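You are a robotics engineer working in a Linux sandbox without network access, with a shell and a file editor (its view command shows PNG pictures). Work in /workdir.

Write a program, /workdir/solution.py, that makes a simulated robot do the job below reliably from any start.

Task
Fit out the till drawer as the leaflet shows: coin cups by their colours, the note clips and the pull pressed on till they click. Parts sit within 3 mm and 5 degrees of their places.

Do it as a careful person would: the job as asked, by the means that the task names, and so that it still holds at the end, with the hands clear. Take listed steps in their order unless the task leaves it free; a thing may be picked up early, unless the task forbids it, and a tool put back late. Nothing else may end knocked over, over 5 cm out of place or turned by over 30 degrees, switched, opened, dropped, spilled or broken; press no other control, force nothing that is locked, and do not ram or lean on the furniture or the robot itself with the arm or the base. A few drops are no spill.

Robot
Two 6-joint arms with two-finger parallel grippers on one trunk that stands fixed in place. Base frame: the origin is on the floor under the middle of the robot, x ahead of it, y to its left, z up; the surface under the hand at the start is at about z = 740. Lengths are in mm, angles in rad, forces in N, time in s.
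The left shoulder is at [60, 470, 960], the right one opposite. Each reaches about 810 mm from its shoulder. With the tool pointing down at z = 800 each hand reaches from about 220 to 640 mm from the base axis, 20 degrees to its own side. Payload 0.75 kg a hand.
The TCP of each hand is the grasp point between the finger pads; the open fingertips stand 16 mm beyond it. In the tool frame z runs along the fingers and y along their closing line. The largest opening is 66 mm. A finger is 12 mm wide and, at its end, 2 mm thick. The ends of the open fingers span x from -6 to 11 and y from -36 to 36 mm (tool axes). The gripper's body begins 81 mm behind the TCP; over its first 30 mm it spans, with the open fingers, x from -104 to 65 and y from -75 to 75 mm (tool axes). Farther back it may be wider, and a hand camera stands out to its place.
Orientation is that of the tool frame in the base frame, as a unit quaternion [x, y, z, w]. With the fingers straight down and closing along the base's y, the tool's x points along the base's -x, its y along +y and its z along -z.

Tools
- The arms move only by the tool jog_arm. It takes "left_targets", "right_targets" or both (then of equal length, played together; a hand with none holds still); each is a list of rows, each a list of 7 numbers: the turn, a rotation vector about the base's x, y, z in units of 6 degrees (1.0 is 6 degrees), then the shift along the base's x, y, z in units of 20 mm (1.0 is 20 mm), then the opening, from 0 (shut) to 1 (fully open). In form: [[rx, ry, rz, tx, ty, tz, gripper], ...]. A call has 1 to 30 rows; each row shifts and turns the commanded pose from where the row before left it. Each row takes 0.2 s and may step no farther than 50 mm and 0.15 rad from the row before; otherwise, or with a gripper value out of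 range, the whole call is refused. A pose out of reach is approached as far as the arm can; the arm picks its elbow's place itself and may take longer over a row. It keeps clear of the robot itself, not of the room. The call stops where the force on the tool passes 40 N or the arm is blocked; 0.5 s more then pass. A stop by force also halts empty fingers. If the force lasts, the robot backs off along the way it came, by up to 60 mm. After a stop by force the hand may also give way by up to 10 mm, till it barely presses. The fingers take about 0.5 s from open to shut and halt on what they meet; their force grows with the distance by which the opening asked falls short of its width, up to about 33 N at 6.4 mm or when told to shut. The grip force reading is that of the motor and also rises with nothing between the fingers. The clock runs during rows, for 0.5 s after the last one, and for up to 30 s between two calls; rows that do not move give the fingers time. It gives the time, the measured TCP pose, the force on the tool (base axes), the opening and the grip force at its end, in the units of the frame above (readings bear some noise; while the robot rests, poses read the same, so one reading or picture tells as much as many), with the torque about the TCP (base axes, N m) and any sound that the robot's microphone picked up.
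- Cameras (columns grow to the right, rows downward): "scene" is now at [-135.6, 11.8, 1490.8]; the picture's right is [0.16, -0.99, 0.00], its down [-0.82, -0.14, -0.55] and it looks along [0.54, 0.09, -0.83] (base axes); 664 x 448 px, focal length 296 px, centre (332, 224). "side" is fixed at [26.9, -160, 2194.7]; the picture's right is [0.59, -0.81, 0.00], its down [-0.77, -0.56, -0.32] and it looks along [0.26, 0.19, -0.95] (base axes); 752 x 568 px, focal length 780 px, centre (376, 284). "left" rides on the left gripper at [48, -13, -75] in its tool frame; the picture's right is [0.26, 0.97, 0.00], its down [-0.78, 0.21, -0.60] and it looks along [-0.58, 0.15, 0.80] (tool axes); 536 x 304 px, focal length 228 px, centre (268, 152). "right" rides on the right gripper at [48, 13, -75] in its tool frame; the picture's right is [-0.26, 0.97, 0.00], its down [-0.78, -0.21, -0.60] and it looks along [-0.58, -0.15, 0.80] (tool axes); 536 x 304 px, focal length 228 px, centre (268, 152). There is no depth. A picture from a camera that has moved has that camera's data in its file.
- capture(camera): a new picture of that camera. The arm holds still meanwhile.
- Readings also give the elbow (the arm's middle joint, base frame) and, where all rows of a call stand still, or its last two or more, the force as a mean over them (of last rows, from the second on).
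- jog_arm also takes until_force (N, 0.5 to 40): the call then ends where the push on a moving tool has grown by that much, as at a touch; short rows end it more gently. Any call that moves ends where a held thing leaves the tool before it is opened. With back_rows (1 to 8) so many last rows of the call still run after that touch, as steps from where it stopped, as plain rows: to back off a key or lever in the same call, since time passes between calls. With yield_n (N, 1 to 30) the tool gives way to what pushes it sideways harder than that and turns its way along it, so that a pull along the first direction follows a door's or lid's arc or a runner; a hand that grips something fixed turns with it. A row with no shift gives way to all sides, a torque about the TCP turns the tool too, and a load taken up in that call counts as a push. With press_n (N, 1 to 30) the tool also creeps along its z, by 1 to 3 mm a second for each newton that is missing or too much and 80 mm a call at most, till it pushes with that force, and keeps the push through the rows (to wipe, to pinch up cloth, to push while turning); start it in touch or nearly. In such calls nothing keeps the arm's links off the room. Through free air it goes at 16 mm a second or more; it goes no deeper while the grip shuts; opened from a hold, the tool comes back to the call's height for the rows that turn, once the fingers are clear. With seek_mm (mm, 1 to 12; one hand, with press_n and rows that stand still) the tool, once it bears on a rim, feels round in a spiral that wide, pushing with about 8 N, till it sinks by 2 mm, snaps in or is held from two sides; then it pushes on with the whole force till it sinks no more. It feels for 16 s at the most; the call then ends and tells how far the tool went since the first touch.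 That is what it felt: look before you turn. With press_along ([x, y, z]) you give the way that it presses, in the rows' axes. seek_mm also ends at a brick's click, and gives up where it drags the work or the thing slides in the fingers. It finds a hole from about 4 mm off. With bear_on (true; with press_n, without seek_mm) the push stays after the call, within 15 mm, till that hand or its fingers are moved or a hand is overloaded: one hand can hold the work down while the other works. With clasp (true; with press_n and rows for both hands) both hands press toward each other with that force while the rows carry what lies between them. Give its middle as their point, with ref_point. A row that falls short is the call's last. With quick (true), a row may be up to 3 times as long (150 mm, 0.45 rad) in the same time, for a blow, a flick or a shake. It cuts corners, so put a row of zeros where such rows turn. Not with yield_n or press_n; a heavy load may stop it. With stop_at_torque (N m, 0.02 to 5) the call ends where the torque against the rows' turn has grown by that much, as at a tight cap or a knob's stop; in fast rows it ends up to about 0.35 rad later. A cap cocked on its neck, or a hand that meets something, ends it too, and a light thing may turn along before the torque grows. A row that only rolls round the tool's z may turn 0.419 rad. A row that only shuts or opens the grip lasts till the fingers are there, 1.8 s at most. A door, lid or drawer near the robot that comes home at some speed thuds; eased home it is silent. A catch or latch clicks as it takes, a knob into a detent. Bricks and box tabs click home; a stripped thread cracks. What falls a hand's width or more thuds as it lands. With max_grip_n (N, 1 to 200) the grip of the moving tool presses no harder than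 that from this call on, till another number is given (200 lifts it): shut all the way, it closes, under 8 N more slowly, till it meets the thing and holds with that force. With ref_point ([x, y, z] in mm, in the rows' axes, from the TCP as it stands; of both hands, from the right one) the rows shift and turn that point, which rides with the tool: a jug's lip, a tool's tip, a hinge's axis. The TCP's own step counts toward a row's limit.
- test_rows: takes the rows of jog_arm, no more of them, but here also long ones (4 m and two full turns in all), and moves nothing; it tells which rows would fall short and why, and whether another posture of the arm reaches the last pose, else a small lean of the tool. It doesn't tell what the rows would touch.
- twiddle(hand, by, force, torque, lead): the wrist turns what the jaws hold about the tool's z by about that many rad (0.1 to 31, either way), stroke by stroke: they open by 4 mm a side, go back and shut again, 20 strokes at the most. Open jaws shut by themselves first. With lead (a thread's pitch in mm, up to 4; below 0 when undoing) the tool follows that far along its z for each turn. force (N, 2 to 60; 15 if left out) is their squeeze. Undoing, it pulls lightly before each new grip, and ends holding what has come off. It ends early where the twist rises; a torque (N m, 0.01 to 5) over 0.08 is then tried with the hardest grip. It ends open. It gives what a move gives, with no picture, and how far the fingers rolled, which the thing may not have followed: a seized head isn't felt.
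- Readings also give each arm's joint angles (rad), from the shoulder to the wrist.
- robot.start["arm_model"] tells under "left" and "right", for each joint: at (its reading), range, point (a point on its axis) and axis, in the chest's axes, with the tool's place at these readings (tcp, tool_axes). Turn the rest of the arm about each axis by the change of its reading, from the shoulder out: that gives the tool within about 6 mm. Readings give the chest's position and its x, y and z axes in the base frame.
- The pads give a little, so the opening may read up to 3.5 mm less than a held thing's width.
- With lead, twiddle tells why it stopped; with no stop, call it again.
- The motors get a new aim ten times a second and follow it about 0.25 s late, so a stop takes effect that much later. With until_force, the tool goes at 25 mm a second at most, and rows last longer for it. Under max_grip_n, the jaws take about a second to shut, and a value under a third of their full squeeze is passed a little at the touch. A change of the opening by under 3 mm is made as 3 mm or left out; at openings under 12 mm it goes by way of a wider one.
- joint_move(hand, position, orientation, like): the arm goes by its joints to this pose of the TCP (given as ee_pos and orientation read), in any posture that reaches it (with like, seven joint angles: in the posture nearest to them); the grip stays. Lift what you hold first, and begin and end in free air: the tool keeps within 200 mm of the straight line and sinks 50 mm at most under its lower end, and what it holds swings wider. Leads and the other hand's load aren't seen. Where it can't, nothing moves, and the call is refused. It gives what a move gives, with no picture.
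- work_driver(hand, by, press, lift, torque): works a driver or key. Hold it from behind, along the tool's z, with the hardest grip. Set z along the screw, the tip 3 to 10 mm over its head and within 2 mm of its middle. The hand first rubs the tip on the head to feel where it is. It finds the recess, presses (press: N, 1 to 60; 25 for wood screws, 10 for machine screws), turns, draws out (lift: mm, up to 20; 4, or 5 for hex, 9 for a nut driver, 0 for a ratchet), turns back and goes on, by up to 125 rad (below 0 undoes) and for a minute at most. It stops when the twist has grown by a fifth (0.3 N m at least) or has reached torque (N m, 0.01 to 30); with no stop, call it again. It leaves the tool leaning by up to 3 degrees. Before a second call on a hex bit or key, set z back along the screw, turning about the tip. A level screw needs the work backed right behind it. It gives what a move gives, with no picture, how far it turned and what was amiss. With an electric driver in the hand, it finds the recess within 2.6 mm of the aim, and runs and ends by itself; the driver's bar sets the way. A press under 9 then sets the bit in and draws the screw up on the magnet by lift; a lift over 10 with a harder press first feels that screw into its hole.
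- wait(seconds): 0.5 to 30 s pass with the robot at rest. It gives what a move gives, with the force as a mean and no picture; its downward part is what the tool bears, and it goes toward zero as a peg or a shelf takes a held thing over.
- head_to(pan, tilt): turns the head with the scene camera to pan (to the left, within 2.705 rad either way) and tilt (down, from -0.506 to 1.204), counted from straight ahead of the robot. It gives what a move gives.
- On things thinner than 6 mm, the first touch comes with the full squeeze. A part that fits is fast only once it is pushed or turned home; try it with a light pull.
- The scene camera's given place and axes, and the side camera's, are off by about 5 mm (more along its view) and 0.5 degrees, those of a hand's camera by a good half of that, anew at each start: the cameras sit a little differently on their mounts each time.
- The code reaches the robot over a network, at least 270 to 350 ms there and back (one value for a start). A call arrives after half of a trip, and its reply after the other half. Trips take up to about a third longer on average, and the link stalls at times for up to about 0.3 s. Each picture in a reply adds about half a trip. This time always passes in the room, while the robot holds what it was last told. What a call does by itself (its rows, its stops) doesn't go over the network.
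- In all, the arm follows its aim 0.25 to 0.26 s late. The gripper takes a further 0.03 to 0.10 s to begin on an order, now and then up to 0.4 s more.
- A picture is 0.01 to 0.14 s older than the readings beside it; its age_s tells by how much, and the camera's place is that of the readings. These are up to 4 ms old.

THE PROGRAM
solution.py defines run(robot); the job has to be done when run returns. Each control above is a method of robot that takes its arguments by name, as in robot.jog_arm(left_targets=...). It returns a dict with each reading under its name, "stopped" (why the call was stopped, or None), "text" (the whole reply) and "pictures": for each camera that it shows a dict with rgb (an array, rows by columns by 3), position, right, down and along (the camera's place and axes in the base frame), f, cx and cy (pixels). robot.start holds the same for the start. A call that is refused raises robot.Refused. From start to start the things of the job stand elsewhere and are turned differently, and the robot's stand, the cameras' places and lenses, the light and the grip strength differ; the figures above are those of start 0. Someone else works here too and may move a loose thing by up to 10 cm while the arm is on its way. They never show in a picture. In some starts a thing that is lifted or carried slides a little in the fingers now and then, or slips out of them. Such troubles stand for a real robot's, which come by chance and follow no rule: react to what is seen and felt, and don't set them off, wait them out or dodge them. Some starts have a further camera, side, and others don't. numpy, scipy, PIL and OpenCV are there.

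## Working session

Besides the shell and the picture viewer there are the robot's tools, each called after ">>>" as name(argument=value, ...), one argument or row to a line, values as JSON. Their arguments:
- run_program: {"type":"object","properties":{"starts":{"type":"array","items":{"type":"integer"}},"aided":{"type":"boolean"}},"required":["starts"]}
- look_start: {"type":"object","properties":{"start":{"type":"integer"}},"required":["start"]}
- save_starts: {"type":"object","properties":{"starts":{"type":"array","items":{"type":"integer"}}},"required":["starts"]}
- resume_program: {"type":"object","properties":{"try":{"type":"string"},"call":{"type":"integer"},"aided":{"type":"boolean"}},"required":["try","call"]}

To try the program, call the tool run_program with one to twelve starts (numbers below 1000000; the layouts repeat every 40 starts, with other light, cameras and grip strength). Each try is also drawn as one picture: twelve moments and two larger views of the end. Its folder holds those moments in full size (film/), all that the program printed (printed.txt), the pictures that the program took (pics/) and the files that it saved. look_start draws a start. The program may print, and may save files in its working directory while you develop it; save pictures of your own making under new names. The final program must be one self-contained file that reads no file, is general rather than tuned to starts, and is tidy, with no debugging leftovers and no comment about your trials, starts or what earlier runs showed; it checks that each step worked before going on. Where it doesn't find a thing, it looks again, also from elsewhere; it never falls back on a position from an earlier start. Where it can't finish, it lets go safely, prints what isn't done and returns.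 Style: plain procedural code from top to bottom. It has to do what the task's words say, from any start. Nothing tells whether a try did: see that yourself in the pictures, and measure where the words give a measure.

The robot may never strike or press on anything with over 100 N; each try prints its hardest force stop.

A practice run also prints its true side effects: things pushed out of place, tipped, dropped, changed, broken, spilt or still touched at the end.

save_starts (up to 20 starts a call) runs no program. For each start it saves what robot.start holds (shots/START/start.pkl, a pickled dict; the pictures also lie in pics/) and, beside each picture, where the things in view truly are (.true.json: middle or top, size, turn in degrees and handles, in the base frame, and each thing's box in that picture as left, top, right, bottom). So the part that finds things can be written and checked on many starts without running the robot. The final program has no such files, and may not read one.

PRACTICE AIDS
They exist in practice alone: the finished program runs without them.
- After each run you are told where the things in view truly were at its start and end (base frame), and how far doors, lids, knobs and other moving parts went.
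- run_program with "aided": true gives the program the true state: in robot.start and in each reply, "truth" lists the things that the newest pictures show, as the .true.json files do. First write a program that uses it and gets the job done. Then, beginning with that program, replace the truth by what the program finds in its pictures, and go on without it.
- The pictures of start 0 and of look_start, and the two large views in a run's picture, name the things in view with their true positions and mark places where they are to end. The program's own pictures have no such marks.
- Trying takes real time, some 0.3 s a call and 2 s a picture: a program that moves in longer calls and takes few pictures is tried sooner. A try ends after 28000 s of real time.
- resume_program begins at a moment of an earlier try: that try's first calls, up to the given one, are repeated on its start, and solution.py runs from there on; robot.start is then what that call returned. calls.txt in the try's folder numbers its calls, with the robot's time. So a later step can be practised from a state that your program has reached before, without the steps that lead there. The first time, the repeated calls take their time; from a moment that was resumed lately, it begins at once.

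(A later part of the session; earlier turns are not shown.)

```bash
cd /workdir && cat src/16_job.py src/15_seat.py
```

```text
# ---------------------------------------------------------------- the job

def set_up(robot):
    vars(world).update(robot=robot, clicks=0, begun=False, overhang=0, unsought=False, last_trouble=None)
    world.upper_arm = solid([block(-30, 85, -35, 35, -20, 330)], 'black', 14)
    world.forearm = solid([block(-30, 30, -35, 35, -30, 320)], 'black', 10)
    world.arms = [add_arm('left', 1, robot.start), add_arm('right', -1, robot.start)]
    world.box_room = solid([block(-175, 175, -170, 140, 0, 60)], 'birch', 40)
    world.under_leaflet = solid([prism([(-20, -30), (165, -30), (165, 254)], X, -213, 213)], 'white', 40)
    add_node('platform', None, np.eye(4), spread_of(0, 0), solid([block(-300, PLATFORM, -650, 650, 700, PLATFORM_TOP)], 'black', 40))
    world.kinds = make_kinds()
    world.places = list_places()
    world.box, *world.fixtures = (add_thing(world.kinds[name]) for name in ('box', 'leaflet', 'rail', 'rack'))
    world.parts = [add_thing(place.kind) for place in world.places]
    for name in {part.name for part in world.parts}:
        study(world.kinds[name])
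    for arm in world.arms:
        joint_move(arm, parking(arm))
        arm.parked = True
    robot.head_to(pan=.05, tilt=.93)
    world.scene = add_node('scene', None, np.eye(4), spread_of((5, 5, 8), .5))
    world.scene.M = camera_frame(snap(world.scene))
    world.first_cov, world.first_frames = world.cov.copy(), [node.M for node in world.nodes]


def forget_all():
    """Goes back to what was known before the first look."""
    world.cov = world.first_cov.copy()
    for node, M in zip(world.nodes, world.first_frames):
        node.M = M
    for arm in world.arms:
        arm.offset, arm.slack = np.zeros((2, 6))
        imagine(arm)


def calibrate():
    """Learns the errors of joints and cameras from looks at the box. That holds only if the box has stood still meanwhile."""
    box, scene = world.box, world.scene
    first_view = inv(pose(scene)) @ pose(box)
    for arm in world.arms:
        look(arm.camera)
        for distance in (280, 240, 200, 180, 180, 180):
            go_and_see(pose(box)[:3, 3] + [*rng.normal(size=2) * 30, 25], [box], [arm], distance, distance / 5)
            look(arm.camera, box)
        dev_note('offsets', arm.name, arm.offset / DEG, np.sqrt(np.diag(world.cov)[arm.slot]) / DEG)  # dev
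        park(arm)
        snap(scene)
        fit = match(scene, box, pose(scene) @ first_view, box.kind.leeway / 4)
        dev_fit(scene, box, fit, 'still')  # dev
        if quality(fit) < box.kind.fair or np.abs(apply(frame_of(fit.twist), RIM) - RIM).max() > 2.5:
            raise Trouble('the box has been moved')


def survey():
    """Finds the things."""
    for arm in world.arms:
        park(arm)
    forget_all()
    snap(world.scene)
    outline_table(world.scene)
    detect(world.scene, [world.box, *world.fixtures])
    detect(world.scene, [part for part in world.parts if part.kind.plain])
    if world.box.M is None:
        raise Trouble('the box was not found')
    calibrate()
    for fixture in world.fixtures[1:]:
        if known(fixture):
            explore(pose(fixture)[:3, 3])
    take_stock()
    world.begun, world.overhang = True, 60
    dev_survey()  # dev
    return True


def recover():
    """Gets the hands up and away from whatever they were at."""
    for arm in world.arms:
        if arm.M[Z, Z] < -.4 and arm.M[Z, 3] < TABLE + 100:
            if not arm.held and arm.opening < arm.width:
                set_fingers(arm, arm.width + 10)
            lift(arm, TABLE + 125 - arm.M[Z, 3])


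def try_to(step, *details):
    """Takes a step and gives its outcome. Whatever goes wrong in it, it says so and gets the hands clear."""
    for action in (lambda: step(*details), recover, recover):
        try:
            return action()
        except Exception as trouble:
            if not isinstance(trouble, Trouble): dev_note('CRASH', traceback.format_exc())  # dev
            complain(trouble)


def fetch(place, whim):
    """Takes up a loose part that suits the place, once the box is in reach and clear of strays. Gives the arm that holds it, or None."""
    parts = strays() or [part for part in loose_parts() if part.kind is place.kind]
    if not parts:
        world.unsought = True
        raise Trouble('no %s is to be found' % place.kind.name)
    for part in parts:
        if lies_in(part, place) and not (place.kind.snaps and place.refits):
            return expect_in(place, part, 2)
        if part.misses > 2:
            return make_room(part, world.places[place.number:])
        if part.kind is not place.kind:
            return move_aside(part, [(world.box_room, pose(world.box))])
    onward, awkward = onward_costs(place), reach_costs(pose(world.box)[None], place, 0)[0] > 5
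    if not strays() and (onward.min() == np.inf or awkward and place.box_tries <= whim):
        bring_box(world.places[place.number:])
        place.box_tries += 1
        return None
    part, arm, index, extra = best_pick(parts, onward, whim)
    if not take(part, arm, index, extra):
        return None
    if astray(part, place) < 8 and height(part, place) < place.kind.entry + 2 and not draw_out(arm, place):
        return leave_in(arm, place)
    take_up(arm)
    return arm


def advance(place, whim):
    """Does the next thing that brings a part nearer to the place. True once the part is home."""
    find_lost()
    if place.part is None:
        arm = next((arm for arm in world.arms if arm.held), None) or fetch(place, whim)
        if arm is None or next_place() is not place:
            return False
        part = arm.held
        if part.kind is not place.kind or strays():
            return put_away(arm)
        costs = direct_costs(arm, place)
        dev_note('direct', costs)  # dev
        if change_grip(arm, place, costs.min() - 2):
            return False
        if costs.min() == np.inf:
            return put_away(arm)
        seat(arm, place, place.kind.alike[costs.argmin()])
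    return place.part is not None and finish(place)


def next_place():
    return next((place for place in world.places if not place.done), None)


def work_on(place):
    if place.tries == 0:
        place.clicks = world.clicks
    place.done = try_to(advance, place, place.tries // 5)
    place.tries += 1


def rest_arms():
    if known(world.box):
        empty_hands()
    for arm in world.arms:
        park(arm)
    return True


def do_job():
    if not any(try_to(survey) for _ in range(5)):
        return
    any(try_to(bring_box, world.places) is not None for _ in range(3))
    while (place := next_place()) and place.tries < 35:
        work_on(place)
    if known(world.box) and over_table(apply(pose(world.box), RIM)).min() < -15:
        any(try_to(bring_box, []) is not None for _ in range(3))


def run(robot):
    set_up(robot)
    do_job()
    any(try_to(rest_arms) for _ in range(3))
    left_over = [place.kind.name for place in world.places if not place.done]
    print('Not done: ' + ', '.join(left_over) if left_over else 'The till drawer is fitted out.')
# ---------------------------------------------------------------- seating a part

# Where a part does not go in, the aim is moved by so many mm across its way.
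SIDE_STEPS = 1.6 * np.array([(0, 0), (0, 0), (0, 1), (0, -1), (1, 0), (-1, 0)])


def way_in(place):
    return pose(world.box)[:3, :3] @ place.way


def on_the_way(place, short):
    """Where the part is to be, counted from its place, when it is that far short of it."""
    return place.aim - short * place.way - max(short - place.bend, 0) * place.wall / 4


def aim_doubt(part, place):
    """How unsure the part's place is against the box; along the way in, that counts less."""
    return corner_doubt(part, relation(part, world.box)[1], (np.eye(3) - .45 * np.outer(place.way, place.way)) @ place.M[:3, :3])


def misfit(part, place):
    """The frame, in the box's axes at the place, by which the part is off it."""
    frames = inv(shift(*place.M[:3, 3])) @ inv(pose(world.box)) @ pose(part) @ part.kind.alike
    frames[:, :3, :3] = frames[:, :3, :3] @ place.M[:3, :3].T
    return frames[np.trace(frames, 0, 1, 2).argmax()]


def miss(part, place):
    """How far the part's corners are from where they belong, in the box's axes."""
    corners = part.shape.corners.reshape(-1, 3) @ place.M[:3, :3].T
    return apply(misfit(part, place), corners) - corners


def height(part, place):
    """How far the part's proudest corner still has to go."""
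    return -(miss(part, place) @ place.way).min()


def astray(part, place):
    """How far the part's worst corner is out of line with its way in."""
    off = miss(part, place)
    return np.abs((off - on_the_way(place, -(off @ place.way).mean())) * (1 - np.abs(place.way))).max()


def filled_beside(place):
    """The place of the second cup of a pair, if that cup is in."""
    return next((second for second in world.places if second.mate is place and second.part is not None), None)


def is_adrift(part, place):
    """Whether the first cup of a pair stands so far off its wall that the second has no room."""
    return place.mate is None and filled_beside(place) is None and miss(part, place).mean(0) @ place.wall < -1.3


def lies_in(part, place):
    """Whether a part that counts as loose is in the place as it should be."""
    return (part.kind is place.kind and certainty(part) > 3 and height(part, place) < 2.5
            and np.abs(miss(part, place)).max() < 5 and not is_adrift(part, place))


def watch(arm):
    """Looks at the held part with its own hand's camera, and with the other hand's if that has come to watch."""
    see_box(arm.camera, arm.held)
    if not other(arm).parked and other(arm).opening:
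        look(other(arm).camera, arm.held)
        check_box()


def measure(arm, place, afresh):
    """Looks from more places, till it is well known how the held part lies over the box."""
    part, way = arm.held, way_in(place)
    watch(arm)
    for n in range(3):
        dev_note('doubt', aim_doubt(part, place))  # dev
        if aim_doubt(part, place) < .65 and part.seen and world.box.seen and (n or not afresh):
            break
        arm.sweep = [way * (place.kind.entry + 12), way * -30]
        try:
            inspect(part, world.box)
        finally:
            arm.sweep = ()
        check_box()


def tool_for(part, place, short):
    """The tool frame that puts the held part that far short of its place."""
    frames = pose(world.box) @ shift(*on_the_way(place, short)) @ place.M @ part.kind.alike
    return frames[np.einsum('nij,ij->n', frames[:, :3, :3], pose(part)[:3, :3]).argmax()] @ inv(part.M)


def line_up(arm, place):
    """Brings the held part in line with its place, just short of it."""
    for n in range(7):
        settle(arm, tool_for(arm.held, place, place.kind.entry + 3), way_in(place), max(1 / (n + 1), .3))
        watch(arm) if n < 2 else see_box(arm.camera)
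        dev_note('aim', miss(arm.held, place).min(0), miss(arm.held, place).max(0))  # dev
        if astray(arm.held, place) < .7 + .2 * n:
            break
    dev_truth('before')  # dev


def is_past(arm, place, level):
    """Whether the held part, which has been in touch with its place, has gone in beyond that level."""
    part = arm.held
    loosen(part, spread_of((1, 0, 1), (0, 2, 0)), arm.M @ shift(*PAD))
    loosen(world.box, spread_of((1, 1 + 3 * place.way[Y], 0), (0, 0, .3)), pose(world.box))
    dev_note('pressed', height(part, place), DEV.last.get(arm.name + '_wrist_force'))  # dev
    watch(arm)
    dev_note('height', miss(part, place).min(0), miss(part, place).max(0))  # dev
    dev_truth('pressed')  # dev
    return height(part, place) < level or clicked(place)


def is_guided(arm, place):
    return is_past(arm, place, place.kind.guided)


def clicked(place):
    return place.kind.snaps and world.clicks > place.clicks


def weave(arm, place, level, ways):
    """Goes a little past a level, slowly and weaving by three twists, so that each end of the part finds its way."""
    part, steps, goal = arm.held, np.arange(56), pose(world.box) @ shift(*place.M[:3, 3])
    waves = np.minimum(1, steps[::-1, None] / 6) * np.sin(np.outer(steps, [1.05, .65, .4]))
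    frames = between(tool_for(part, place, level + 2), tool_for(part, place, level - 6), len(steps))
    jog(arm, backward(arm.side, goal @ [frame_of(twist) for twist in waves @ ways] @ inv(goal) @ frames), 0)
    slide(arm, tool_for(part, place, level - 9), 2.5, learning=0)


def interlock(arm, place):
    """Weaves where the part meets the dividers or its notch, wider each time, till it goes on."""
    level, ways = place.kind.crossing
    past = height(arm.held, place) < level - 2.5 or clicked(place)
    for width in (2.5, 3.5, 4.5):
        if not past:
            slide(arm, tool_for(arm.held, place, level + 4), 3, learning=0)
            weave(arm, place, level, width * np.array(ways))
            past = is_past(arm, place, level - 2.5)
    return past


def squeeze(arm, place):
    """The hands press toward each other, harder each time, till the held part clicks."""
    way = way_in(place)
    for force in range(12, 37, 4):
        if arm.held and not clicked(place):
            dev_note('MARK', 'P%d' % force)  # dev
            try:
                send(shove(arm, force * (way - [0, 0, .12])), shove(other(arm), force * (-.9 * way - [0, 0, .18])))
            except Trouble as trouble:
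                complain(trouble)


def press_against_hand(arm, place):
    """Presses the held part home while the other hand holds the box. A part that does not click is drawn back out."""
    helper, part = other(arm), arm.held
    costs = holding_costs(helper, *bodies_of(arm))
    if costs.min() == np.inf:
        return False
    try:
        grip_box(helper, back_wall_grasps()[0][costs.argmin()], 10)
        squeeze(arm, place)
    except Trouble as trouble:
        complain(trouble)
    if arm.held and not clicked(place):
        slide(arm, shift(*-16 * way_in(place)) @ arm.M, 4, learning=0)
    release_box([helper] * (helper.opening < 66))
    if not arm.held:
        raise Trouble('the %s is lost' % part.name)
    return is_guided(arm, place) and clicked(place)


def insert(arm, place, again):
    """Takes the lined-up part in. One that is caught at its entry would turn in the fingers, and so is not pressed."""
    kind, way, place.clicks = place.kind, way_in(place), world.clicks
    sideways, turn = np.eye(3, 6)[place.way == 0], np.r_[0, 0, 0, place.way] / kind.shape.radius
    for level in (kind.entry, kind.entry - 5):
        weave(arm, place, level, np.vstack([sideways * (1.2 + .5 * again), turn * again]))
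        guided = is_guided(arm, place)
        if guided or height(arm.held, place) > kind.entry - 3:
            break
    if not guided or kind.crossing and not interlock(arm, place):
        return False
    if place.wall.any():
        slide(arm, tool_for(arm.held, place, 9), 3, learning=0)
        slide(arm, tool_for(arm.held, place, 2), 3, learning=0)
        return is_past(arm, place, 12)
    if not kind.push:
        return not kind.snaps or clicked(place) or press_against_hand(arm, place)
    press(arm, way, 12, kind.entry)
    guided = is_guided(arm, place)
    if guided and kind.snaps and not clicked(place):
        press(arm, way, kind.push, 10)
        dev_note('pushed', DEV.last.get(arm.name + '_wrist_force'))  # dev
    press(arm, way, 1, 0)
    return guided


def expect_in(place, part, proud):
    """Takes the part to be in the place, and to stand out of it by up to that much."""
    place.part = part
    home = pose(world.box) @ shift(*place.M[:3, 3]) @ inv(misfit(part, place)) @ shift(*-place.M[:3, 3]) @ inv(pose(world.box)) @ pose(part)
    put(part, world.box, shift(*-proud / 2 * way_in(place)) @ home, *seated_spread(place, max(proud / 2, 1)))


def leave_in(arm, place):
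    """Lets go of the part in its place, and looks at it from above."""
    part = arm.held
    let_go(arm, 5)
    expect_in(place, part, max(height(part, place), 0) if part.kind.push else 3)
    lift(arm, 12)
    lift(arm, HOVER - 12)
    set_fingers(arm, 66)
    see_box(arm.camera, part)


def comes_free(arm, step):
    """Shifts the held part away from the box. If it sticks, so that the box comes along, both are put back."""
    start = arm.M
    slide(arm, shift(*step) @ start, 8, learning=0)
    if look(arm.camera) is not False or not other(arm).parked and look(other(arm).camera):
        learn_sag(arm, 1)
        return True
    dev_note('MARK', 'STUCK')  # dev
    slide(arm, start, 6, learning=0)
    loosen(world.box, *leeway(world.box))
    return False


def draw_out(arm, place):
    """Takes the held part back out of its place. False if it sticks there."""
    part, entry = arm.held, place.kind.entry
    for _ in range(3):
        if not comes_free(arm, -way_in(place) * (entry + 12 + (miss(part, place) @ place.way).max())):
            break
        is_guided(arm, place)
        if (miss(part, place) @ place.way).max() < -entry - 2:
            return True
    return False


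def join_front():
    """From now on the front counts as a piece of the box, so that its edges and holes tell where the box is."""
    place = next(place for place in world.places if place.kind.name == 'front')
    offset = np.r_[np.clip(place.part.M[X, 3], -1.2, 1.2), place.M[1:3, 3]]
    world.box.shape, place.part.M = joined(world.box.kind.shape, place.kind.shape, offset), shift(*offset)
    world.places[-1].beyond = offset * [1, 0, 0]


def seat(arm, place, turn):
    """Brings the held part over its place and tries till it goes in. If it does not, it is set down to be taken anew."""
    part, entry = arm.held, place.kind.entry
    if place.way[Y]:
        join_front()
    park(other(arm))
    travel(arm, shift(z=max(HOVER + (entry + 14) * place.way[Z], 15)) @ goal_of(place, entry + 14) @ turn @ inv(part.M))
    check_held(arm)
    for attempt, step in enumerate(SIDE_STEPS):
        place.aim = place.beyond + step @ np.eye(3)[place.way == 0]
        slide(arm, tool_for(part, place, entry + 12), 8)
        measure(arm, place, attempt)
        line_up(arm, place)
        unseen = part.seen is False
        if unseen and not check_held(arm) or (attempt or unseen) and direct_costs(arm, place).min() == np.inf:
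            break
        if unseen:
            continue
        if insert(arm, place, attempt > 0) or not draw_out(arm, place):
            return leave_in(arm, place)
        part.leads = np.minimum(part.leads, 2 if part.kind.holder else 8)
        if place.mate:
            place.mate.done, place.mate.part.seen = False, None
            raise Trouble('the %s does not go in beside its mate' % part.name)
    complain('the %s does not go in' % part.name)
    lift(arm)
    put_away(arm)


def point_at(spots):
    """Brings shut fingertips over the highest spot in the box that they can get at; a spot is a point and a turn.
    Gives the arm and its tool frame at that spot, in the box's axes."""
    leans = [spin(Z, turn) @ spin(X, a) @ spin(Y, np.pi + b) @ shift(*-TIP)
             for turn in (0, np.pi) for a in np.linspace(-.8, .8, 9) for b in np.linspace(-.8, .8, 9)]
    choices = []
    for point, yaw in spots:
        frames = shift(*point) @ spin(Z, yaw) @ leans
        for arm in world.arms:
            costs = stance_cost(arm, shift(z=5) @ pose(world.box) @ frames, 0, bodies_on_table()) - point[Z]
            choices.append((costs.min() + arm.parked, arm, frames[costs.argmin()]))
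    cost, arm, frame = min(choices, key=lambda choice: choice[0])
    if cost == np.inf:
        return None, None
    park(other(arm))
    travel(arm, shift(z=max(40, 70 - apply(frame, TIP)[Z])) @ pose(world.box) @ frame)
    see_box(arm.camera)
    set_fingers(arm, 0)
    return arm, frame


def look_back(arm, place):
    """Lifts the fingertips off the part in its place, and looks at it."""
    lift(arm)
    set_fingers(arm, 66)
    expect_in(place, place.part, max(height(place.part, place), 0))
    see_box(arm.camera, place.part)


def poke(place, force):
    """Presses with shut fingertips where the part stands proudest."""
    part = place.part
    M = shift(*place.M[:3, 3]) @ misfit(part, place) @ place.M @ shift(*-place.M[:3, :3].T @ place.M[:3, 3])
    arm, frame = point_at([(apply(M, np.array(point)), yaw + twist_of(place.M)[5]) for point, yaw in part.kind.pokes])
    if arm is None:
        raise Trouble('the %s cannot be pressed' % part.name)
    slide(arm, shift(z=6) @ pose(world.box) @ frame)
    settle(arm, shift(z=4) @ pose(world.box) @ frame, place.way, 1)
    way = bearing(arm, place.way) if part.kind.snaps else place.way
    for push in sorted({min(force, 18), min(force, 30)}):
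        press(arm, way, push, height(part, place) + 20)
    dev_note('pushed', DEV.last.get(arm.name + '_wrist_force'))  # dev
    press(arm, way, 1, 0)
    look_back(arm, place)


def close_up(place):
    """Pushes a cup against its wall with shut fingertips; low down, so that it does not tip. False where they have no room."""
    drift = -miss(place.part, place).mean(0) @ place.wall
    face = place.M[:3, 3] - (16 + drift) * place.wall - [0, 0, 11]
    arm, frame = point_at([(face - 9.5 * place.wall, 0), (face - 5.5 * place.wall, np.pi / 2)])
    if arm is None:
        return False
    dev_note('MARK', 'CLOSE%.1f' % drift)  # dev
    slide(arm, shift(z=36) @ pose(world.box) @ frame)
    settle(arm, shift(z=34) @ pose(world.box) @ frame, place.way, 1)
    for ahead in (0, drift + 8, 0):
        slide(arm, shift(z=5) @ pose(world.box) @ shift(*ahead * place.wall) @ frame, 3, learning=0)
    look_back(arm, place)
    return True


def pinch(place):
    """Squeezes the pull against the front."""
    grasps = np.array([shift(x, FRONT_SLOT - 12, FLOOR + 26) @ spin(Y, np.pi + lean) @ spin(Z, turn) @ shift(*-PAD)
                       for x in (-13, 13) for lean in (-.5, -.25, 0, .25, .5) for turn in (0, np.pi)])
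    costs = np.array([stance_cost(arm, pose(world.box) @ grasps, 50, bodies_on_table()) for arm in world.arms])
    if costs.min() == np.inf:
        raise Trouble('the pull cannot be pressed')
    side, index = np.unravel_index((costs + rng.random(costs.shape)).argmin(), costs.shape)
    arm = world.arms[side]
    park(other(arm))
    grip_box(arm, grasps[index], 37)
    send(standing(arm, 4))
    release_box([arm])
    expect_in(place, place.part, 0)
    see_box(arm.camera, place.part)


def vacate(place):
    """The part no longer counts as seated. Cups go in by pairs and in order, so the second has to come out with the first."""
    for emptied in filter(None, [filled_beside(place), place]):
        if known(emptied.part):
            put(emptied.part, None, pose(emptied.part), spread_of(1.5, 1))
        emptied.part, emptied.done = None, False


def finish(place):
    """Checks the part in its place and presses it home where it is not. False if it has to come out again."""
    part = place.part
    for n in range(4):
        if not clicked(place) and (not part.seen or is_adrift(part, place) or height(part, place) > 1.8 + 2 * part.kind.snaps):
            loosen(part, *seated_spread(place, 2))
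            seen = any([inspect(part), inspect(part)])
            check_box()
            if not seen:
                lose(part)
                break
        dev_note('RESULT', part.name, part.seen, clicked(place), miss(part, place).min(0), miss(part, place).max(0))  # dev
        dev_truth('after')  # dev
        askew = np.ptp(miss(part, place) @ place.way) > min(20, part.shape.radius / 3)
        if CFG.get('close') and n == 0 and place.wall.any() and not place.mate and close_up(place): continue  # dev
        if is_adrift(part, place) and not askew and n < 3 and close_up(place):
            continue
        not_home = height(part, place) > 2.7 or part.kind.snaps and place.refits < 2
        if not clicked(place) and (askew or is_adrift(part, place) or n == 3 and not_home):
            place.refits += n == 3
            break
        if clicked(place) or not part.kind.snaps and height(part, place) < 1.8 + .4 * n:
            return True
        if n == 3:
            print('Not sure: the %s is fully in, but no click was heard.' % part.name)
            return True
        if place.way[Y]:
            pinch(place)
        else:
            poke(place, max(part.kind.push, 6) + 2 + 2 * n)
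    vacate(place)
    return False
```

```bash
cd /workdir && python3 - <<'E'
import ast,builtins,symtable
src=open('solution.py').read()
compile(src,'s','exec')
t=symtable.symtable(src,'s','exec')
glob={s.get_name() for s in t.get_symbols() if s.is_assigned() or s.is_imported() or s.is_namespace()}|set(dir(builtins))
def walk(t):
    for s in t.get_symbols():
        if s.is_global() and s.is_referenced() and s.get_name() not in glob: print('undefined',s.get_name(),'in',t.get_name())
    for c in t.get_children(): walk(c)
walk(t)
E
grep -n -i "dev\b\|dev_\|CFG\|trial\|open(" solution.py | head; cat src/13_handle.py; cat src/10_look.py; df -h /workdir | tail -1
```

```text
856:    """A part that has fallen onto other things may lie at any slant. Betters such finds by trial."""
# ---------------------------------------------------------------- taking, passing and setting down

def grasp_of(part):
    """The index of the listed grasp that is nearest to the way in which the part is held."""
    probes = np.array([PAD, PAD + [20, 0, 0], PAD - [0, 0, 30]])
    return norm(apply(part.kind.grasps.frames, probes) - apply(inv(part.M), probes), axis=2).sum(1).argmin()


def close_on(arm, part, index):
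    """Shuts the fingers on the part. The pads centre it and turn it square to themselves."""
    grasp, width = part.kind.grasps.frames[index], part.kind.grasps.widths[index]
    set_fingers(arm, 0, max_grip_n=part.kind.force)
    dev_note('closed', arm.name, part.name, width, arm.width)  # dev
    if not width - 5.5 < arm.width < width + 1.5:
        part.leads = np.minimum(part.leads, 3)
        set_fingers(arm, width + 14)
        raise Trouble('the fingers did not close on the %s as they should' % part.name)
    M = inv(arm.M) @ pose(part)
    across, pinch = (M @ grasp)[:3, Y], apply(M @ grasp, PAD)
    square = frame_of(np.r_[0, 0, 0, np.cross(across, [0, 1, 0])])
    M = shift(*pinch * [1, 0, 1]) @ square @ shift(*-pinch) @ M
    if part.parent is not None and part.parent.side:
        part.parent.held = None
    put(part, arm, arm.M @ M, spread_of((1, .15, 1), (.25, 1.5, .15)), arm.M @ shift(*PAD))
    arm.held, part.width = part, min(arm.width, width - .7)


def let_go(arm, extra=10):
    """Opens the fingers; the part stays where it is."""
    part, arm.held = arm.held, None
    put(part, None, pose(part), spread_of((1.5, 1.5, 1), (1, 1, 1.5)))
    set_fingers(arm, part.width + 1 + extra)


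def distrust_cups_near(part):
    """Seated cups may be upset or come along when a part beside them is moved, and so have to be checked anew."""
    for place in world.places:
        if place.done and place.wall.any() and room_around(apply(pose(part), part.shape.skin), [(place.kind.shape, pose(place.part))], 8, 0).min() < 7:
            place.done, place.part.seen = False, None


def take(part, arm, index, extra):
    """Comes down on a part that rests, and grips it."""
    grasp, width = part.kind.grasps.frames[index], part.kind.grasps.widths[index]
    park(other(arm))
    arm.opening, expected = 66., pose(part)
    travel(arm, shift(z=HOVER) @ expected @ grasp)
    loosen(part, part.kind.leeway / 16)
    seen, inspected, part.inspected = look(arm.camera, part), part.inspected, False
    if not (inspected if seen is None else seen) or certainty(part) < 3:
        part.inspected = inspect(part) or seen
        if not part.inspected:
            lose(part)
            raise Trouble('the %s is not where it was' % part.name)
        part.leads = part.leads + 1
        return False
    if np.abs(apply(pose(part), part.shape.corners) - apply(expected, part.shape.corners)).max() > 12:
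        return False
    arm.opening, across = min(width + extra, 66), (pose(part) @ grasp)[:3, Y]
    up = unit([0, 0, 1] - across[Z] * across)
    slide(arm, shift(*30 * up) @ pose(part) @ grasp, 15)
    if look(arm.camera, part) is False:
        lift(arm, 40)
        return False
    part.misses += 1
    distrust_cups_near(part)
    slide(arm, shift(*14 * up) @ pose(part) @ grasp, 10)
    if norm(gap(arm.M, shift(*14 * up) @ pose(part) @ grasp)[:3]) > 2:
        settle(arm, shift(*14 * up) @ pose(part) @ grasp, -up, 1)
    slide(arm, pose(part) @ grasp, 5)
    try:
        if norm(gap(arm.M, pose(part) @ grasp)[:3]) > 4:
            raise Trouble('the fingers met something on the way to the %s' % part.name)
        close_on(arm, part, index)
    except Trouble:
        lift(arm)
        loosen(part, *leeway(part))
        raise
    part.misses = 0
    return True


def take_up(arm):
    """Lifts the held part. One that lies near the table's edge is brought inward on the way, where there is room."""
    spot = pose(arm.held)[:3, 3]
    outward = world.table[(world.table @ [*spot[:2], 1]).argmax(), :2]
    top = shift(*-outward * np.clip(100 - over_table(spot), 0, 70), HOVER) @ arm.M
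    for bend in (shift(z=straight) @ arm.M for straight in (14, 48, HOVER)):
        frames = np.vstack([between(wanted(arm), bend, 6), between(bend, top, 8)])
        path = backward(arm.side, frames)
        if strain(arm, frames[6:]).max() < np.inf and arm_room(arm, path[7:], 6).min() > 5 and np.abs(np.diff(path, axis=0)).max() < .4:
            return jog(arm, paced(arm.side, path, 15))
    lift(arm)


def check_held(arm):
    """Looks how the part lies in the fingers. If it is missed, it may have turned far between the pads."""
    part, pads = arm.held, shift(*PAD)
    loosen(part, spread_of((1.5, 0, 1.5), (0, 1.5, 0)), arm.M @ pads)
    if look(arm.camera, part) is False:
        turned = arm.M @ pads @ spin(Y, np.linspace(-2, 2, 27)) @ inv(pads) @ part.M
        score, M = max((judge(arm.camera, part, M) for M in turned), key=lambda find: find[0])
        if score > part.kind.sure:
            put(part, arm, M, spread_of(2, 2))
            part.seen = follow(arm.camera, part)
    return part.seen


def pass_on(giver, index, M):
    """The other hand takes the part by the given grasp, with the giver's tool at frame M."""
    taker, part = other(giver), giver.held
    grasp, width = part.kind.grasps.frames[index], part.kind.grasps.widths[index]
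    park(taker)
    travel(giver, M)
    check_held(giver)
    taker.opening = min(width + 20, 66)
    travel(taker, pose(part) @ grasp @ shift(z=-55))
    look(taker.camera, part)
    slide(taker, pose(part) @ grasp @ shift(z=-25))
    look(taker.camera, part)
    slide(taker, pose(part) @ grasp @ shift(z=-7), 8)
    slide(taker, pose(part) @ grasp, 5)
    given = part.width
    try:
        close_on(taker, part, index)
    except Trouble:
        slide(taker, taker.M @ shift(z=-55))
        raise
    set_fingers(giver, given + 16)
    slide(giver, giver.M @ shift(z=-55))
    park(giver)


def set_down(arm, M):
    """Sets the held part down so that it rests at frame M."""
    part = arm.held
    park(other(arm))
    box_was = pose(world.box)
    travel(arm, shift(z=HOVER) @ M @ inv(part.M))
    check_held(arm)
    if in_box(M[:3, 3]):
        M = pose(world.box) @ inv(box_was) @ M
    slide(arm, shift(z=8) @ M @ inv(part.M))
    slide(arm, shift(z=-1.5) @ M @ inv(part.M), 4, learning=0)
    let_go(arm)
    lift(arm)


def put_away(arm):
    """Sets the held part down in any way in which it can rest; a little short of the table where the fingers stand out."""
    part = arm.held
    holds, keep_off = [(arm, inv(part.M), part.width)], [(world.box_room, pose(world.box))]
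    for rise in (0, 4, 8, 20):
        for rest in [part.kind.rests[k] for k in np.argsort(part.kind.rest_costs[:, grasp_of(part)])] + part.kind.landings:
            M = free_spot(part, shift(z=rise) @ rest, holds, keep_off)
            if M is not None:
                set_down(arm, M)
                return put(part, None, shift(z=-rise) @ M, part.kind.leeway / 4)
    raise Trouble('no free spot for the %s' % part.name)


def empty_hands():
    for arm in world.arms:
        if arm.held:
            put_away(arm)


def plan_nudge(arm, part, count=12000):
    """The best way for the arm to shift a part toward more room and nearer to an arm.
    It drags the part by a grasp that need not be square, or else pushes it with shut fingers."""
    skin, others, grasps = apply(pose(part), part.shape.skin), bodies_on_table(part), part.kind.grasps
    index, skews = rng.integers(len(grasps.frames), size=4 * count), rng.uniform(-1, 1, (4 * count, 3)) * [.25, .25, .7]
    pads = pose(part) @ grasps.frames[index] @ shift(*PAD)
    pads[:, :3, :3] = Rotation.from_rotvec(skews).as_matrix() @ pads[:, :3, :3]
    tools, middle = pads @ shift(*-PAD), skin.mean(0)
    able = np.flatnonzero((descent_strain(arm, tools) < np.inf) & (tools[:, Z, Z] < -.55))[:900]
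    able = np.resize(able[stance_cost(arm, tools[able], 0, others) < np.inf], count)
    heading, length, run_up, extra = rng.uniform([-np.pi, 20, 8, 8], [np.pi, 90, 35, 30], (count, 4)).T
    ways, pushes = spin(Z, heading)[:, :3, X], rng.random(count) < .4
    moves, openings = ways * length[:, None], np.where(pushes, 0, np.minimum(grasps.widths[index[able]] + extra, 66))
    starts, ends = shifts(-ways * (pushes * run_up)[:, None]) @ tools[able], shifts(moves) @ tools[able]
    room = room_around(rng.choice(skin, 80) + moves[:, None] + [0, 0, 3], others, 20, -np.inf).min(1)
    passage = room_around(rng.choice(skin, 80) + moves[:, None] * rng.random((80, 1)) + [0, 0, 3], others, 0, -np.inf).min(1)
    lever = np.abs(np.cross(pads[able, :3, 3] - middle, ways)[:, Z])
    losses = norm((middle + moves - [400, np.copysign(330, middle[Y]), 0]) * [.2, .12, 0], axis=1) + pads[able, Z, 3] / 5
    losses += np.where(pushes, 9 + lever / 3, 10 * norm(skews[able], axis=1)) + np.where(room > 0, -room / 2 - 3 * passage, np.inf)
    losses[(passage < -2) & in_box(middle)] = np.inf
    best = cheapest(descent_strain(arm, starts) + descent_strain(arm, ends) + losses, 900)
    costs = losses[best] + 2 * stance_cost(arm, starts[best], openings[best], bodies_on_table()) + stance_cost(arm, ends[best], openings[best], others)
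    return [(costs[k], arm, starts[best[k]], ends[best[k]], openings[best[k]]) for k in cheapest(costs, 1)]


def nudge(part):
    """Shifts a part that cannot be taken where it lies."""
    choices = [choice for arm in world.arms for choice in plan_nudge(arm, part)]
    if not choices:
        lose(part)
        raise Trouble('the %s can be neither taken nor shifted' % part.name)
    _, arm, start, end, opening = min(choices, key=lambda choice: choice[0])
    dev_note('MARK', 'NUDGE', gap(start, end)[:3].round(), opening)  # dev
    park(other(arm))
    arm.opening = opening
    travel(arm, shift(z=HOVER) @ start)
    slide(arm, shift(z=25) @ start)
    settle(arm, shift(z=18) @ start, -np.eye(3)[Z], 1)
    distrust_cups_near(part)
    lose(part)
    slide(arm, start, 5, learning=0)
    set_fingers(arm, 0, max_grip_n=part.kind.force)
    for M in (start, end):
        slide(arm, shift(z=8 if opening else 0) @ M, 5, learning=0)
    set_fingers(arm, opening)
    lift(arm)


def change_grip(arm, place, limit):
    """Passes the held part on or sets it down, if that leads home at a cost under the limit.
    Each kind of change that is tried costs more from then on, so that no way is tried for ever."""
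    part, kind, grasps, side = arm.held, place.kind, place.kind.grasps, int(arm is world.arms[1])
    for _ in range(8):
        taking = onward_costs(place) + grasps.costs
        passing = np.where(kind.apart[grasp_of(part)], place.passing[side] + taking[1 - side], np.inf)
        setting = place.setting[side, :, :, None] + (kind.rest_costs + kind.rest_costs[:, [grasp_of(part)]])[:, None] + taking
        dev_note('change', passing.min(), setting.min())  # dev
        if min(passing.min(), setting.min()) >= limit:
            break
        if passing.min() < setting.min():
            for index in cheapest(passing, 10):
                place.passing[side] += .5
                M = meeting(arm, grasps.frames[index], grasps.widths[index])
                if M is not None:
                    try:
                        pass_on(arm, index, M)
                    except Trouble:
                        place.passing[side] += 4
                        raise
                    return True
        else:
            rest, taker, _ = np.unravel_index(setting.argmin(), setting.shape)
            for index in cheapest(setting[rest, taker], 5):
                place.setting[side, rest, taker] += 2
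                M = free_spot(part, kind.rests[rest], [(arm, inv(part.M), part.width), (world.arms[taker], grasps.frames[index], grasps.widths[index])])
                if M is not None:
                    set_down(arm, M)
                    return True
    return False
# ---------------------------------------------------------------- looking for things and at things

def snap(camera):
    reply = world.robot.capture(camera=camera.name)
    shot, arm = reply['pictures'][camera.name], camera.parent
    camera.pic = picture(shot)
    dev_snap(camera, reply)  # dev
    if arm:
        arm.q = sharpen(arm.side, arm.q, arm.lens, shot['position'])
        imagine(arm)
    return shot


def quality(fit):
    return 0 if fit is None or fit.count <= 16 or fit.surprise > 40 else (fit.score + fit.weakest) / 2


def seated_spread(place, depth):
    """The spread of a part that is guided in its place but may stand that far out; and the frame that it is counted in."""
    along, radius = np.abs(place.way), place.kind.shape.radius
    tilts = np.minimum(np.where(along, 40, 57 * depth) / radius, 4)
    return spread_of(np.where(along, depth, .5 + 2 * np.abs(place.wall) * (place.mate is None)), tilts), pose(world.box) @ shift(*place.M[:3, 3])


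def leeway(thing):
    """How a thing may have shifted unseen: a spread, and the frame that it is counted in."""
    arm = arm_of(thing)
    if arm:
        return spread_of((7, .2, 7), (.3, 8, .3)), arm.M @ shift(*PAD)
    if thing.parent is world.box:
        return next(seated_spread(place, 6) for place in world.places if place.part is thing)
    return free_play(thing.kind, pose(thing)), None


def is_sunk(thing, fit):
    """Whether the fit would put a seated part through the box's floor."""
    return thing.parent is world.box and apply(thing.M @ frame_of(fit.twist), thing.shape.corners)[..., Z].min() < FLOOR - 4.5


def best_fit(camera, thing):
    """Fits the thing where it is expected. Where that goes badly it looks wider, and then whether the thing has shifted."""
    fit = match(camera, thing)
    if fit is None or fit.count <= thing.kind.least:
        return None
    dev_fit(camera, thing, fit)  # dev

    def bettered(spread):
        again = max((match(camera, thing, spread=spread) for _ in range(2)), key=quality)
        dev_fit(camera, thing, again, 'again')  # dev
        better = quality(again) > max(quality(fit) + .06, thing.kind.fair)
        return again if better and again.count > .6 * fit.count and not is_sunk(thing, again) else None

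    if quality(fit) < .58:
        fit = bettered(3 * relation(thing, camera)[1]) or fit
    if quality(fit) < .56 or fit.surprise > 20:
        kept = world.cov.copy()
        loosen(thing, *leeway(thing))
        shifted = bettered(None)
        if shifted:
            return shifted
        world.cov = kept
    return fit


def own_edges(edges, rival):
    """Which of the edge points lie on no edge of the rival."""
    apart = edges.pixels[:, None] - rival.pixels
    return ~((np.abs((apart * rival.normal).sum(2)) < 2) & (norm(apart, axis=2) < 20) & (np.abs(edges.normal @ rival.normal.T) > .85)).any(1)


def turned_play(shape, turn):
    """The spread of a shape that is turned in its place; next to none where that leaves its outline the same."""
    change = norm((np.abs(turn[:3, :3]) - np.eye(3)) @ shape.high)
    return spread_of(np.clip(change, .05, 4), np.clip(change, .02, 4))


def turn_round(camera, thing, M):
    """Weighs frame M against those that look much the same, by the edges in which they differ. True if one of them wins."""
    leads, own = [], match(camera, thing, M, spread_of(.05, .02))
    for turn in thing.unlike:
        fits = [own, match(camera, thing, M @ turn, turned_play(thing.shape, turn))]
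        if None in fits:
            return False
        leads.append(np.subtract(*[(a.trust - thing.kind.faint)[own_edges(a.edges, b.edges)].sum() for a, b in (fits, fits[::-1])]))
    thing.leads = thing.leads + np.array(leads)
    dev_note('  way round', thing.name, np.round(leads, 1), np.round(thing.leads, 1))  # dev
    if thing.leads.min() > -2.5:
        return False
    turn = thing.unlike[thing.leads.argmin()]
    change = np.eye(len(world.cov))
    change[thing.slot, thing.slot] = adjoint(inv(turn))
    thing.M, thing.leads, world.cov = thing.M @ turn, 0 * thing.leads, change @ world.cov @ change.T
    loosen(thing, turned_play(thing.shape, turn))
    return True


def certainty(thing):
    """By how much the thing's way round leads over the others."""
    return thing.leads.min(initial=np.inf)


def follow(camera, thing):
    """Learns the thing's place from the last picture. True if it is seen, False if it is gone, None if that can't be told."""
    fit = best_fit(camera, thing)
    for _ in range(2):
        if fit and fit.score > .35 and camera.parent and certainty(thing) < 15 and turn_round(camera, thing, pose(thing) @ frame_of(fit.twist)):
            fit = best_fit(camera, thing)
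        else:
            break
    thing.quality = quality(fit)
    if thing.quality > thing.kind.fair:
        learn(thing, camera, fit)
        return True
    return False if fit and fit.count > 2 * thing.kind.least else None


def look(camera, *things):
    """Takes a picture and follows the box and the things in it. Tells whether the last of them is seen."""
    snap(camera)
    seen = None
    for thing in [world.box] * (known(world.box) and all(thing is not world.box for thing in things)) + list(things):
        seen = thing.seen = follow(camera, thing)
    dev_done(camera)  # dev
    return seen


def overlaps(thing, M):
    """Whether the thing at frame M would take up the room of others. It may stand close against those that are seated."""
    points, taken, leaflet = apply(M, thing.shape.inner), 0, world.fixtures[0]
    if may_be_perched(thing.kind) and known(leaflet) and known(world.box):
        taken = room_around(points, [(world.under_leaflet, pose(leaflet))], 0, TABLE - 7 + (FLOOR + 4) * in_box(points)) < -3
    for body in world.fixtures + world.parts:
        if known(body) and body is not thing and body.name != thing.kind.holder:
            room = room_around(points, [(body.shape, pose(body))], 5, -np.inf)
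            taken = np.maximum(taken, .6 * (room < .5) if body.parent is world.box else room < 4)
    return np.mean(taken) > (.2 if thing.kind.grasps else .5)


def detect(camera, things):
    """Looks in the last picture for those of the things whose place isn't known, and gives the ones found.
    The surest finds are taken first."""
    missing = [thing for thing in dict(zip(map(id, things), things)).values() if thing.M is None]
    samples = [thing for thing in {thing.name: thing for thing in missing}.values() for _ in range(1 if camera.parent else thing.kind.draws)]
    finds = [(*find, thing.kind) for thing in samples for find in judge_all(camera, thing)]
    dev_note('  finds', camera.name, {n.name: sorted([round(float(f[0]), 2) for f in finds if f[2].name == n.name])[:-5:-1] for n in missing})  # dev
    for score, M, kind in sorted(finds, key=lambda find: -find[0]):
        thing = next((thing for thing in missing if thing.kind is kind and thing.M is None), None)
        if thing is None or score < kind.sure - .06 * (camera.parent is None) or overlaps(thing, M):
            continue
        put(thing, None, M, free_play(kind, M) + spread_of((6, 6, 0), (0, 0, 1)))
        thing.unlike = [*kind.unlike, *kind.tumbles * world.begun]
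        thing.leads, thing.doubts = np.zeros(len(thing.unlike)), 0
        thing.seen = follow(camera, thing)
        dev_note('  detect', thing.name, round(score, 2), M[:3, 3].round(), thing.seen)  # dev
        if kind.grasps and (not thing.seen or overlaps(thing, pose(thing))):
            thing.M = None
    dev_done(camera)  # dev
    return list(filter(known, missing))


def corner_doubt(thing, spread, weights=np.eye(3)):
    """How unsure the thing's worst corner is in its worst direction."""
    slopes = [weights @ adjoint(shift(*-corner))[:3] for corner in (thing.shape.low, thing.shape.high)]
    return max(np.linalg.eigvalsh(J @ spread @ J.T)[-1] for J in slopes) ** .5


def view_gain(camera, things):
    """How much a picture would tell about the things."""
    view, gain = inv(pose(camera)), 0
    for thing in things:
        M = view @ pose(thing)
        others = neighbours(camera, thing, M)
        edges = visible_edges(camera.pic, thing.shape, M, others, view[:3, Z])
        info = edges.slope.T @ edges.slope / (4 + len(edges.index) / 30) * (len(edges.index) > 1.5 * thing.kind.least)
        before = relation(thing, camera)[1] + spread_of(.3, .2)
        after = inv(inv(before) + info)
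        gain += np.linalg.slogdet(before @ inv(after))[1] / 2 + 6 * np.log(corner_doubt(thing, before) / corner_doubt(thing, after))
        if certainty(thing) < 4:
            rival = visible_edges(camera.pic, thing.shape, M @ thing.unlike[thing.leads.argmin()], others, view[:3, Z])
            gain += min(own_edges(edges, rival).sum() + own_edges(rival, edges).sum(), 40) / 4
    return gain


def views_of(arm, target, distance, field):
    """Tool frames from which the hand's camera sees a point within a field between the fingers, and their costs."""
    count = 2500
    turns, aims = rng.uniform(-np.pi, np.pi, (2, count)), rng.uniform([-field, -.3, 1], [field, field - .25, 1], (count, 3))
    frames = spin(Z, turns[0]) @ spin(Y, np.pi - rng.uniform(0, 1.1, count)) @ spin(Z, turns[1])
    spots = apply(arm.camera.M, aims * rng.uniform(.8, 1.3, (count, 1)) * distance)
    rays = unit(apply(frames, (spots - arm.camera.M[:3, 3])[:, None])[:, 0])
    frames[:, :3, 3] = target - apply(frames, spots[:, None])[:, 0]
    away = np.abs(backward(arm.side, frames) - arm.q).max(1)
    costs = np.where(rays[:, Z] < -.45, .4 * strain(arm, frames) + .7 * away + rays[:, Z], np.inf)
    best = cheapest(costs + rng.uniform(0, 8, count), 80)
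    return frames[best], costs[best]


def go_and_see(target, things=(), arms=None, distance=170, margin=22):
    """Brings the camera of a free hand to where it sees the most of the things. Gives that camera."""
    choices = []
    for arm in arms or [arm for arm in world.arms if not arm.held]:
        frames, costs = views_of(arm, target, distance, .4 if things else .1)
        if len(frames) == 0:
            continue
        arm.opening, was = 66., arm.opening
        clear = arm_room(arm, backward(arm.side, frames), margin + 1) > margin
        arm.opening = was
        for M, cost in list(zip(frames[clear], costs[clear]))[:20]:
            imagine(arm, M)
            choices.append((cost + arm.parked - view_gain(arm.camera, things), arm, M))
        imagine(arm)
    if not choices:
        if distance > 330:
            raise Trouble('no place to look from')
        return go_and_see(target, things, arms, 1.3 * distance, margin)
    _, arm, M = min(choices, key=lambda choice: choice[0])
    if not other(arm).held:
        park(other(arm))
    arm.opening = 66.
    travel(arm, M)
    return arm.camera


def inspect(thing, *also):
    """Looks at a thing from a good place."""
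    camera = go_and_see(apply(pose(thing), thing.shape.middle), [thing, *also], distance=130 + .4 * thing.shape.radius)
    return look(camera, *also, thing)


def confirm(part):
    """Looks from close by at a part that seems to be found. If it is not surely there, that picture is searched for it."""
    for tries_left in (2, 1, 0):
        try:
            camera = go_and_see(apply(pose(part), part.shape.middle), [part], distance=150 + .5 * part.shape.radius, margin=45)
        except Trouble:
            break
        seen = look(camera, part) and not overlaps(part, pose(part))
        if seen and judge(camera, part, pose(part))[0] > part.kind.sure - .05:
            dev_note('  confirmed', part.name, judge(camera, part, pose(part))[0])  # dev
            part.doubts = -1
            return
        dev_note('  unconfirmed', part.name, part.seen, judge(camera, part, pose(part))[0])  # dev
        M, part.M = part.M, None
        if not tries_left or not detect(camera, [part]) and not seen:
            break
        if part.M is None:
            put(part, None, M, free_play(part.kind, M))
    part.M = None


def in_sight(camera, points):
    """Which of the points the last picture shows from near enough, and clear of its rim and the fingers."""
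    local = apply(inv(pose(camera)), points)
    clear = cv2.erode(colour_map(camera, 'open'), np.ones((51, 51)), borderValue=0)
    return (local[:, Z] > 0) & (norm(local, axis=1) < 370) & (sample(clear, project(camera.pic, local)) > .5)


def explore(*spots):
    """Looks at the first of the spots for all that is missing. Gives the spots that are still to be seen."""
    spots = np.array(spots)
    unseen = norm(spots - spots[0], axis=1) > 60
    try:
        camera = go_and_see(spots[0], distance=235, margin=55)
    except Trouble:
        return spots[unseen]
    review(camera)
    unseen &= ~in_sight(camera, spots)
    detect(camera, [world.box, *world.fixtures])
    for part in detect(camera, world.parts):
        if world.begun or not part.kind.plain or part.quality < .55:
            confirm(part)
    return spots[unseen]


def loose_parts():
    return [part for part in world.parts if part.M is not None and part.parent is None]


def strays():
    return [part for part in loose_parts() if in_box(apply(pose(part), part.shape.skin)).any()]


def review(camera):
    """Takes a picture and checks all the loose parts that it shows. What is missed more often than seen is gone.
    A middling fit does not settle a part that is in doubt."""
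    things = loose_parts()
    look(camera, *filter(known, world.fixtures[1:]), *things)
    for thing in things:
        if thing.doubts < 0 or not .32 < thing.quality < .47:
            thing.doubts = max(thing.doubts + {True: -1, False: 1, None: 0}[thing.seen], -1)
        if thing.doubts > 0:
            dev_note('  gone', thing.name)  # dev
            lose(thing)


def find_lost():
    """Looks for what has gone missing since the last search."""
    unsought = world.unsought
    if not known(world.box):
        search([world.box])
    if not known(world.box):
        raise Trouble('the box was not found')
    if unsought:
        search(world.parts)


def look_where_lost(things, times):
    for thing in things * times:
        if thing.M is None and thing.last is not None:
            explore(thing.last[:3, 3] * [1, 1, 0] + [0, 0, TABLE])


def search(things):
    """Finds the things whose place isn't known: with the head's camera, then with the hands' all over the table."""
    for arm in world.arms:
        park(arm)
    look(world.scene)
    check_box()
    detect(world.scene, [thing for thing in things if thing.kind.plain and not may_be_perched(thing.kind)])
    look_where_lost(things, 2)
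    missing = {thing.name: thing.kind for thing in things if thing.M is None}
    hints = [suggest(world.scene, kind) for kind in missing.values()]
    spots = [frames[k][:3, 3] for k in range(6) for frames in hints if k < len(frames)]
    spots += [(x, y, TABLE) for y in range(540, -541, -180) for x in (280, 460, 640)]
    spots = np.vstack([spots, rng.uniform([200, -650, TABLE], [750, 650, TABLE], (400, 3))])
    spots = spots[over_table(spots) > -world.overhang / 2]
    while len(spots) and not all(map(known, things)):
        spots = explore(*spots)
    look_where_lost(things, 3)
    world.unsought = False


def take_stock():
    """Makes sure of all the loose parts. What no hand's camera has seen, or the head's camera misses now, is looked at."""
    for arm in world.arms:
        park(arm)
    look(world.scene, *loose_parts())
    for part in loose_parts():
        part.doubts = max(part.doubts, 0 if part.seen is False else -1)
    for searches_left in (2, 1, 0):
        for part in loose_parts():
            if known(part) and part.doubts >= 0:
                explore(pose(part)[:3, 3])
            if known(part) and part.doubts >= 0:
                confirm(part)
        if all(map(known, world.fixtures + world.parts)) or not searches_left:
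            break
        search(world.fixtures + world.parts)
/dev/vda        252G  2.6G   79G   4% /
```

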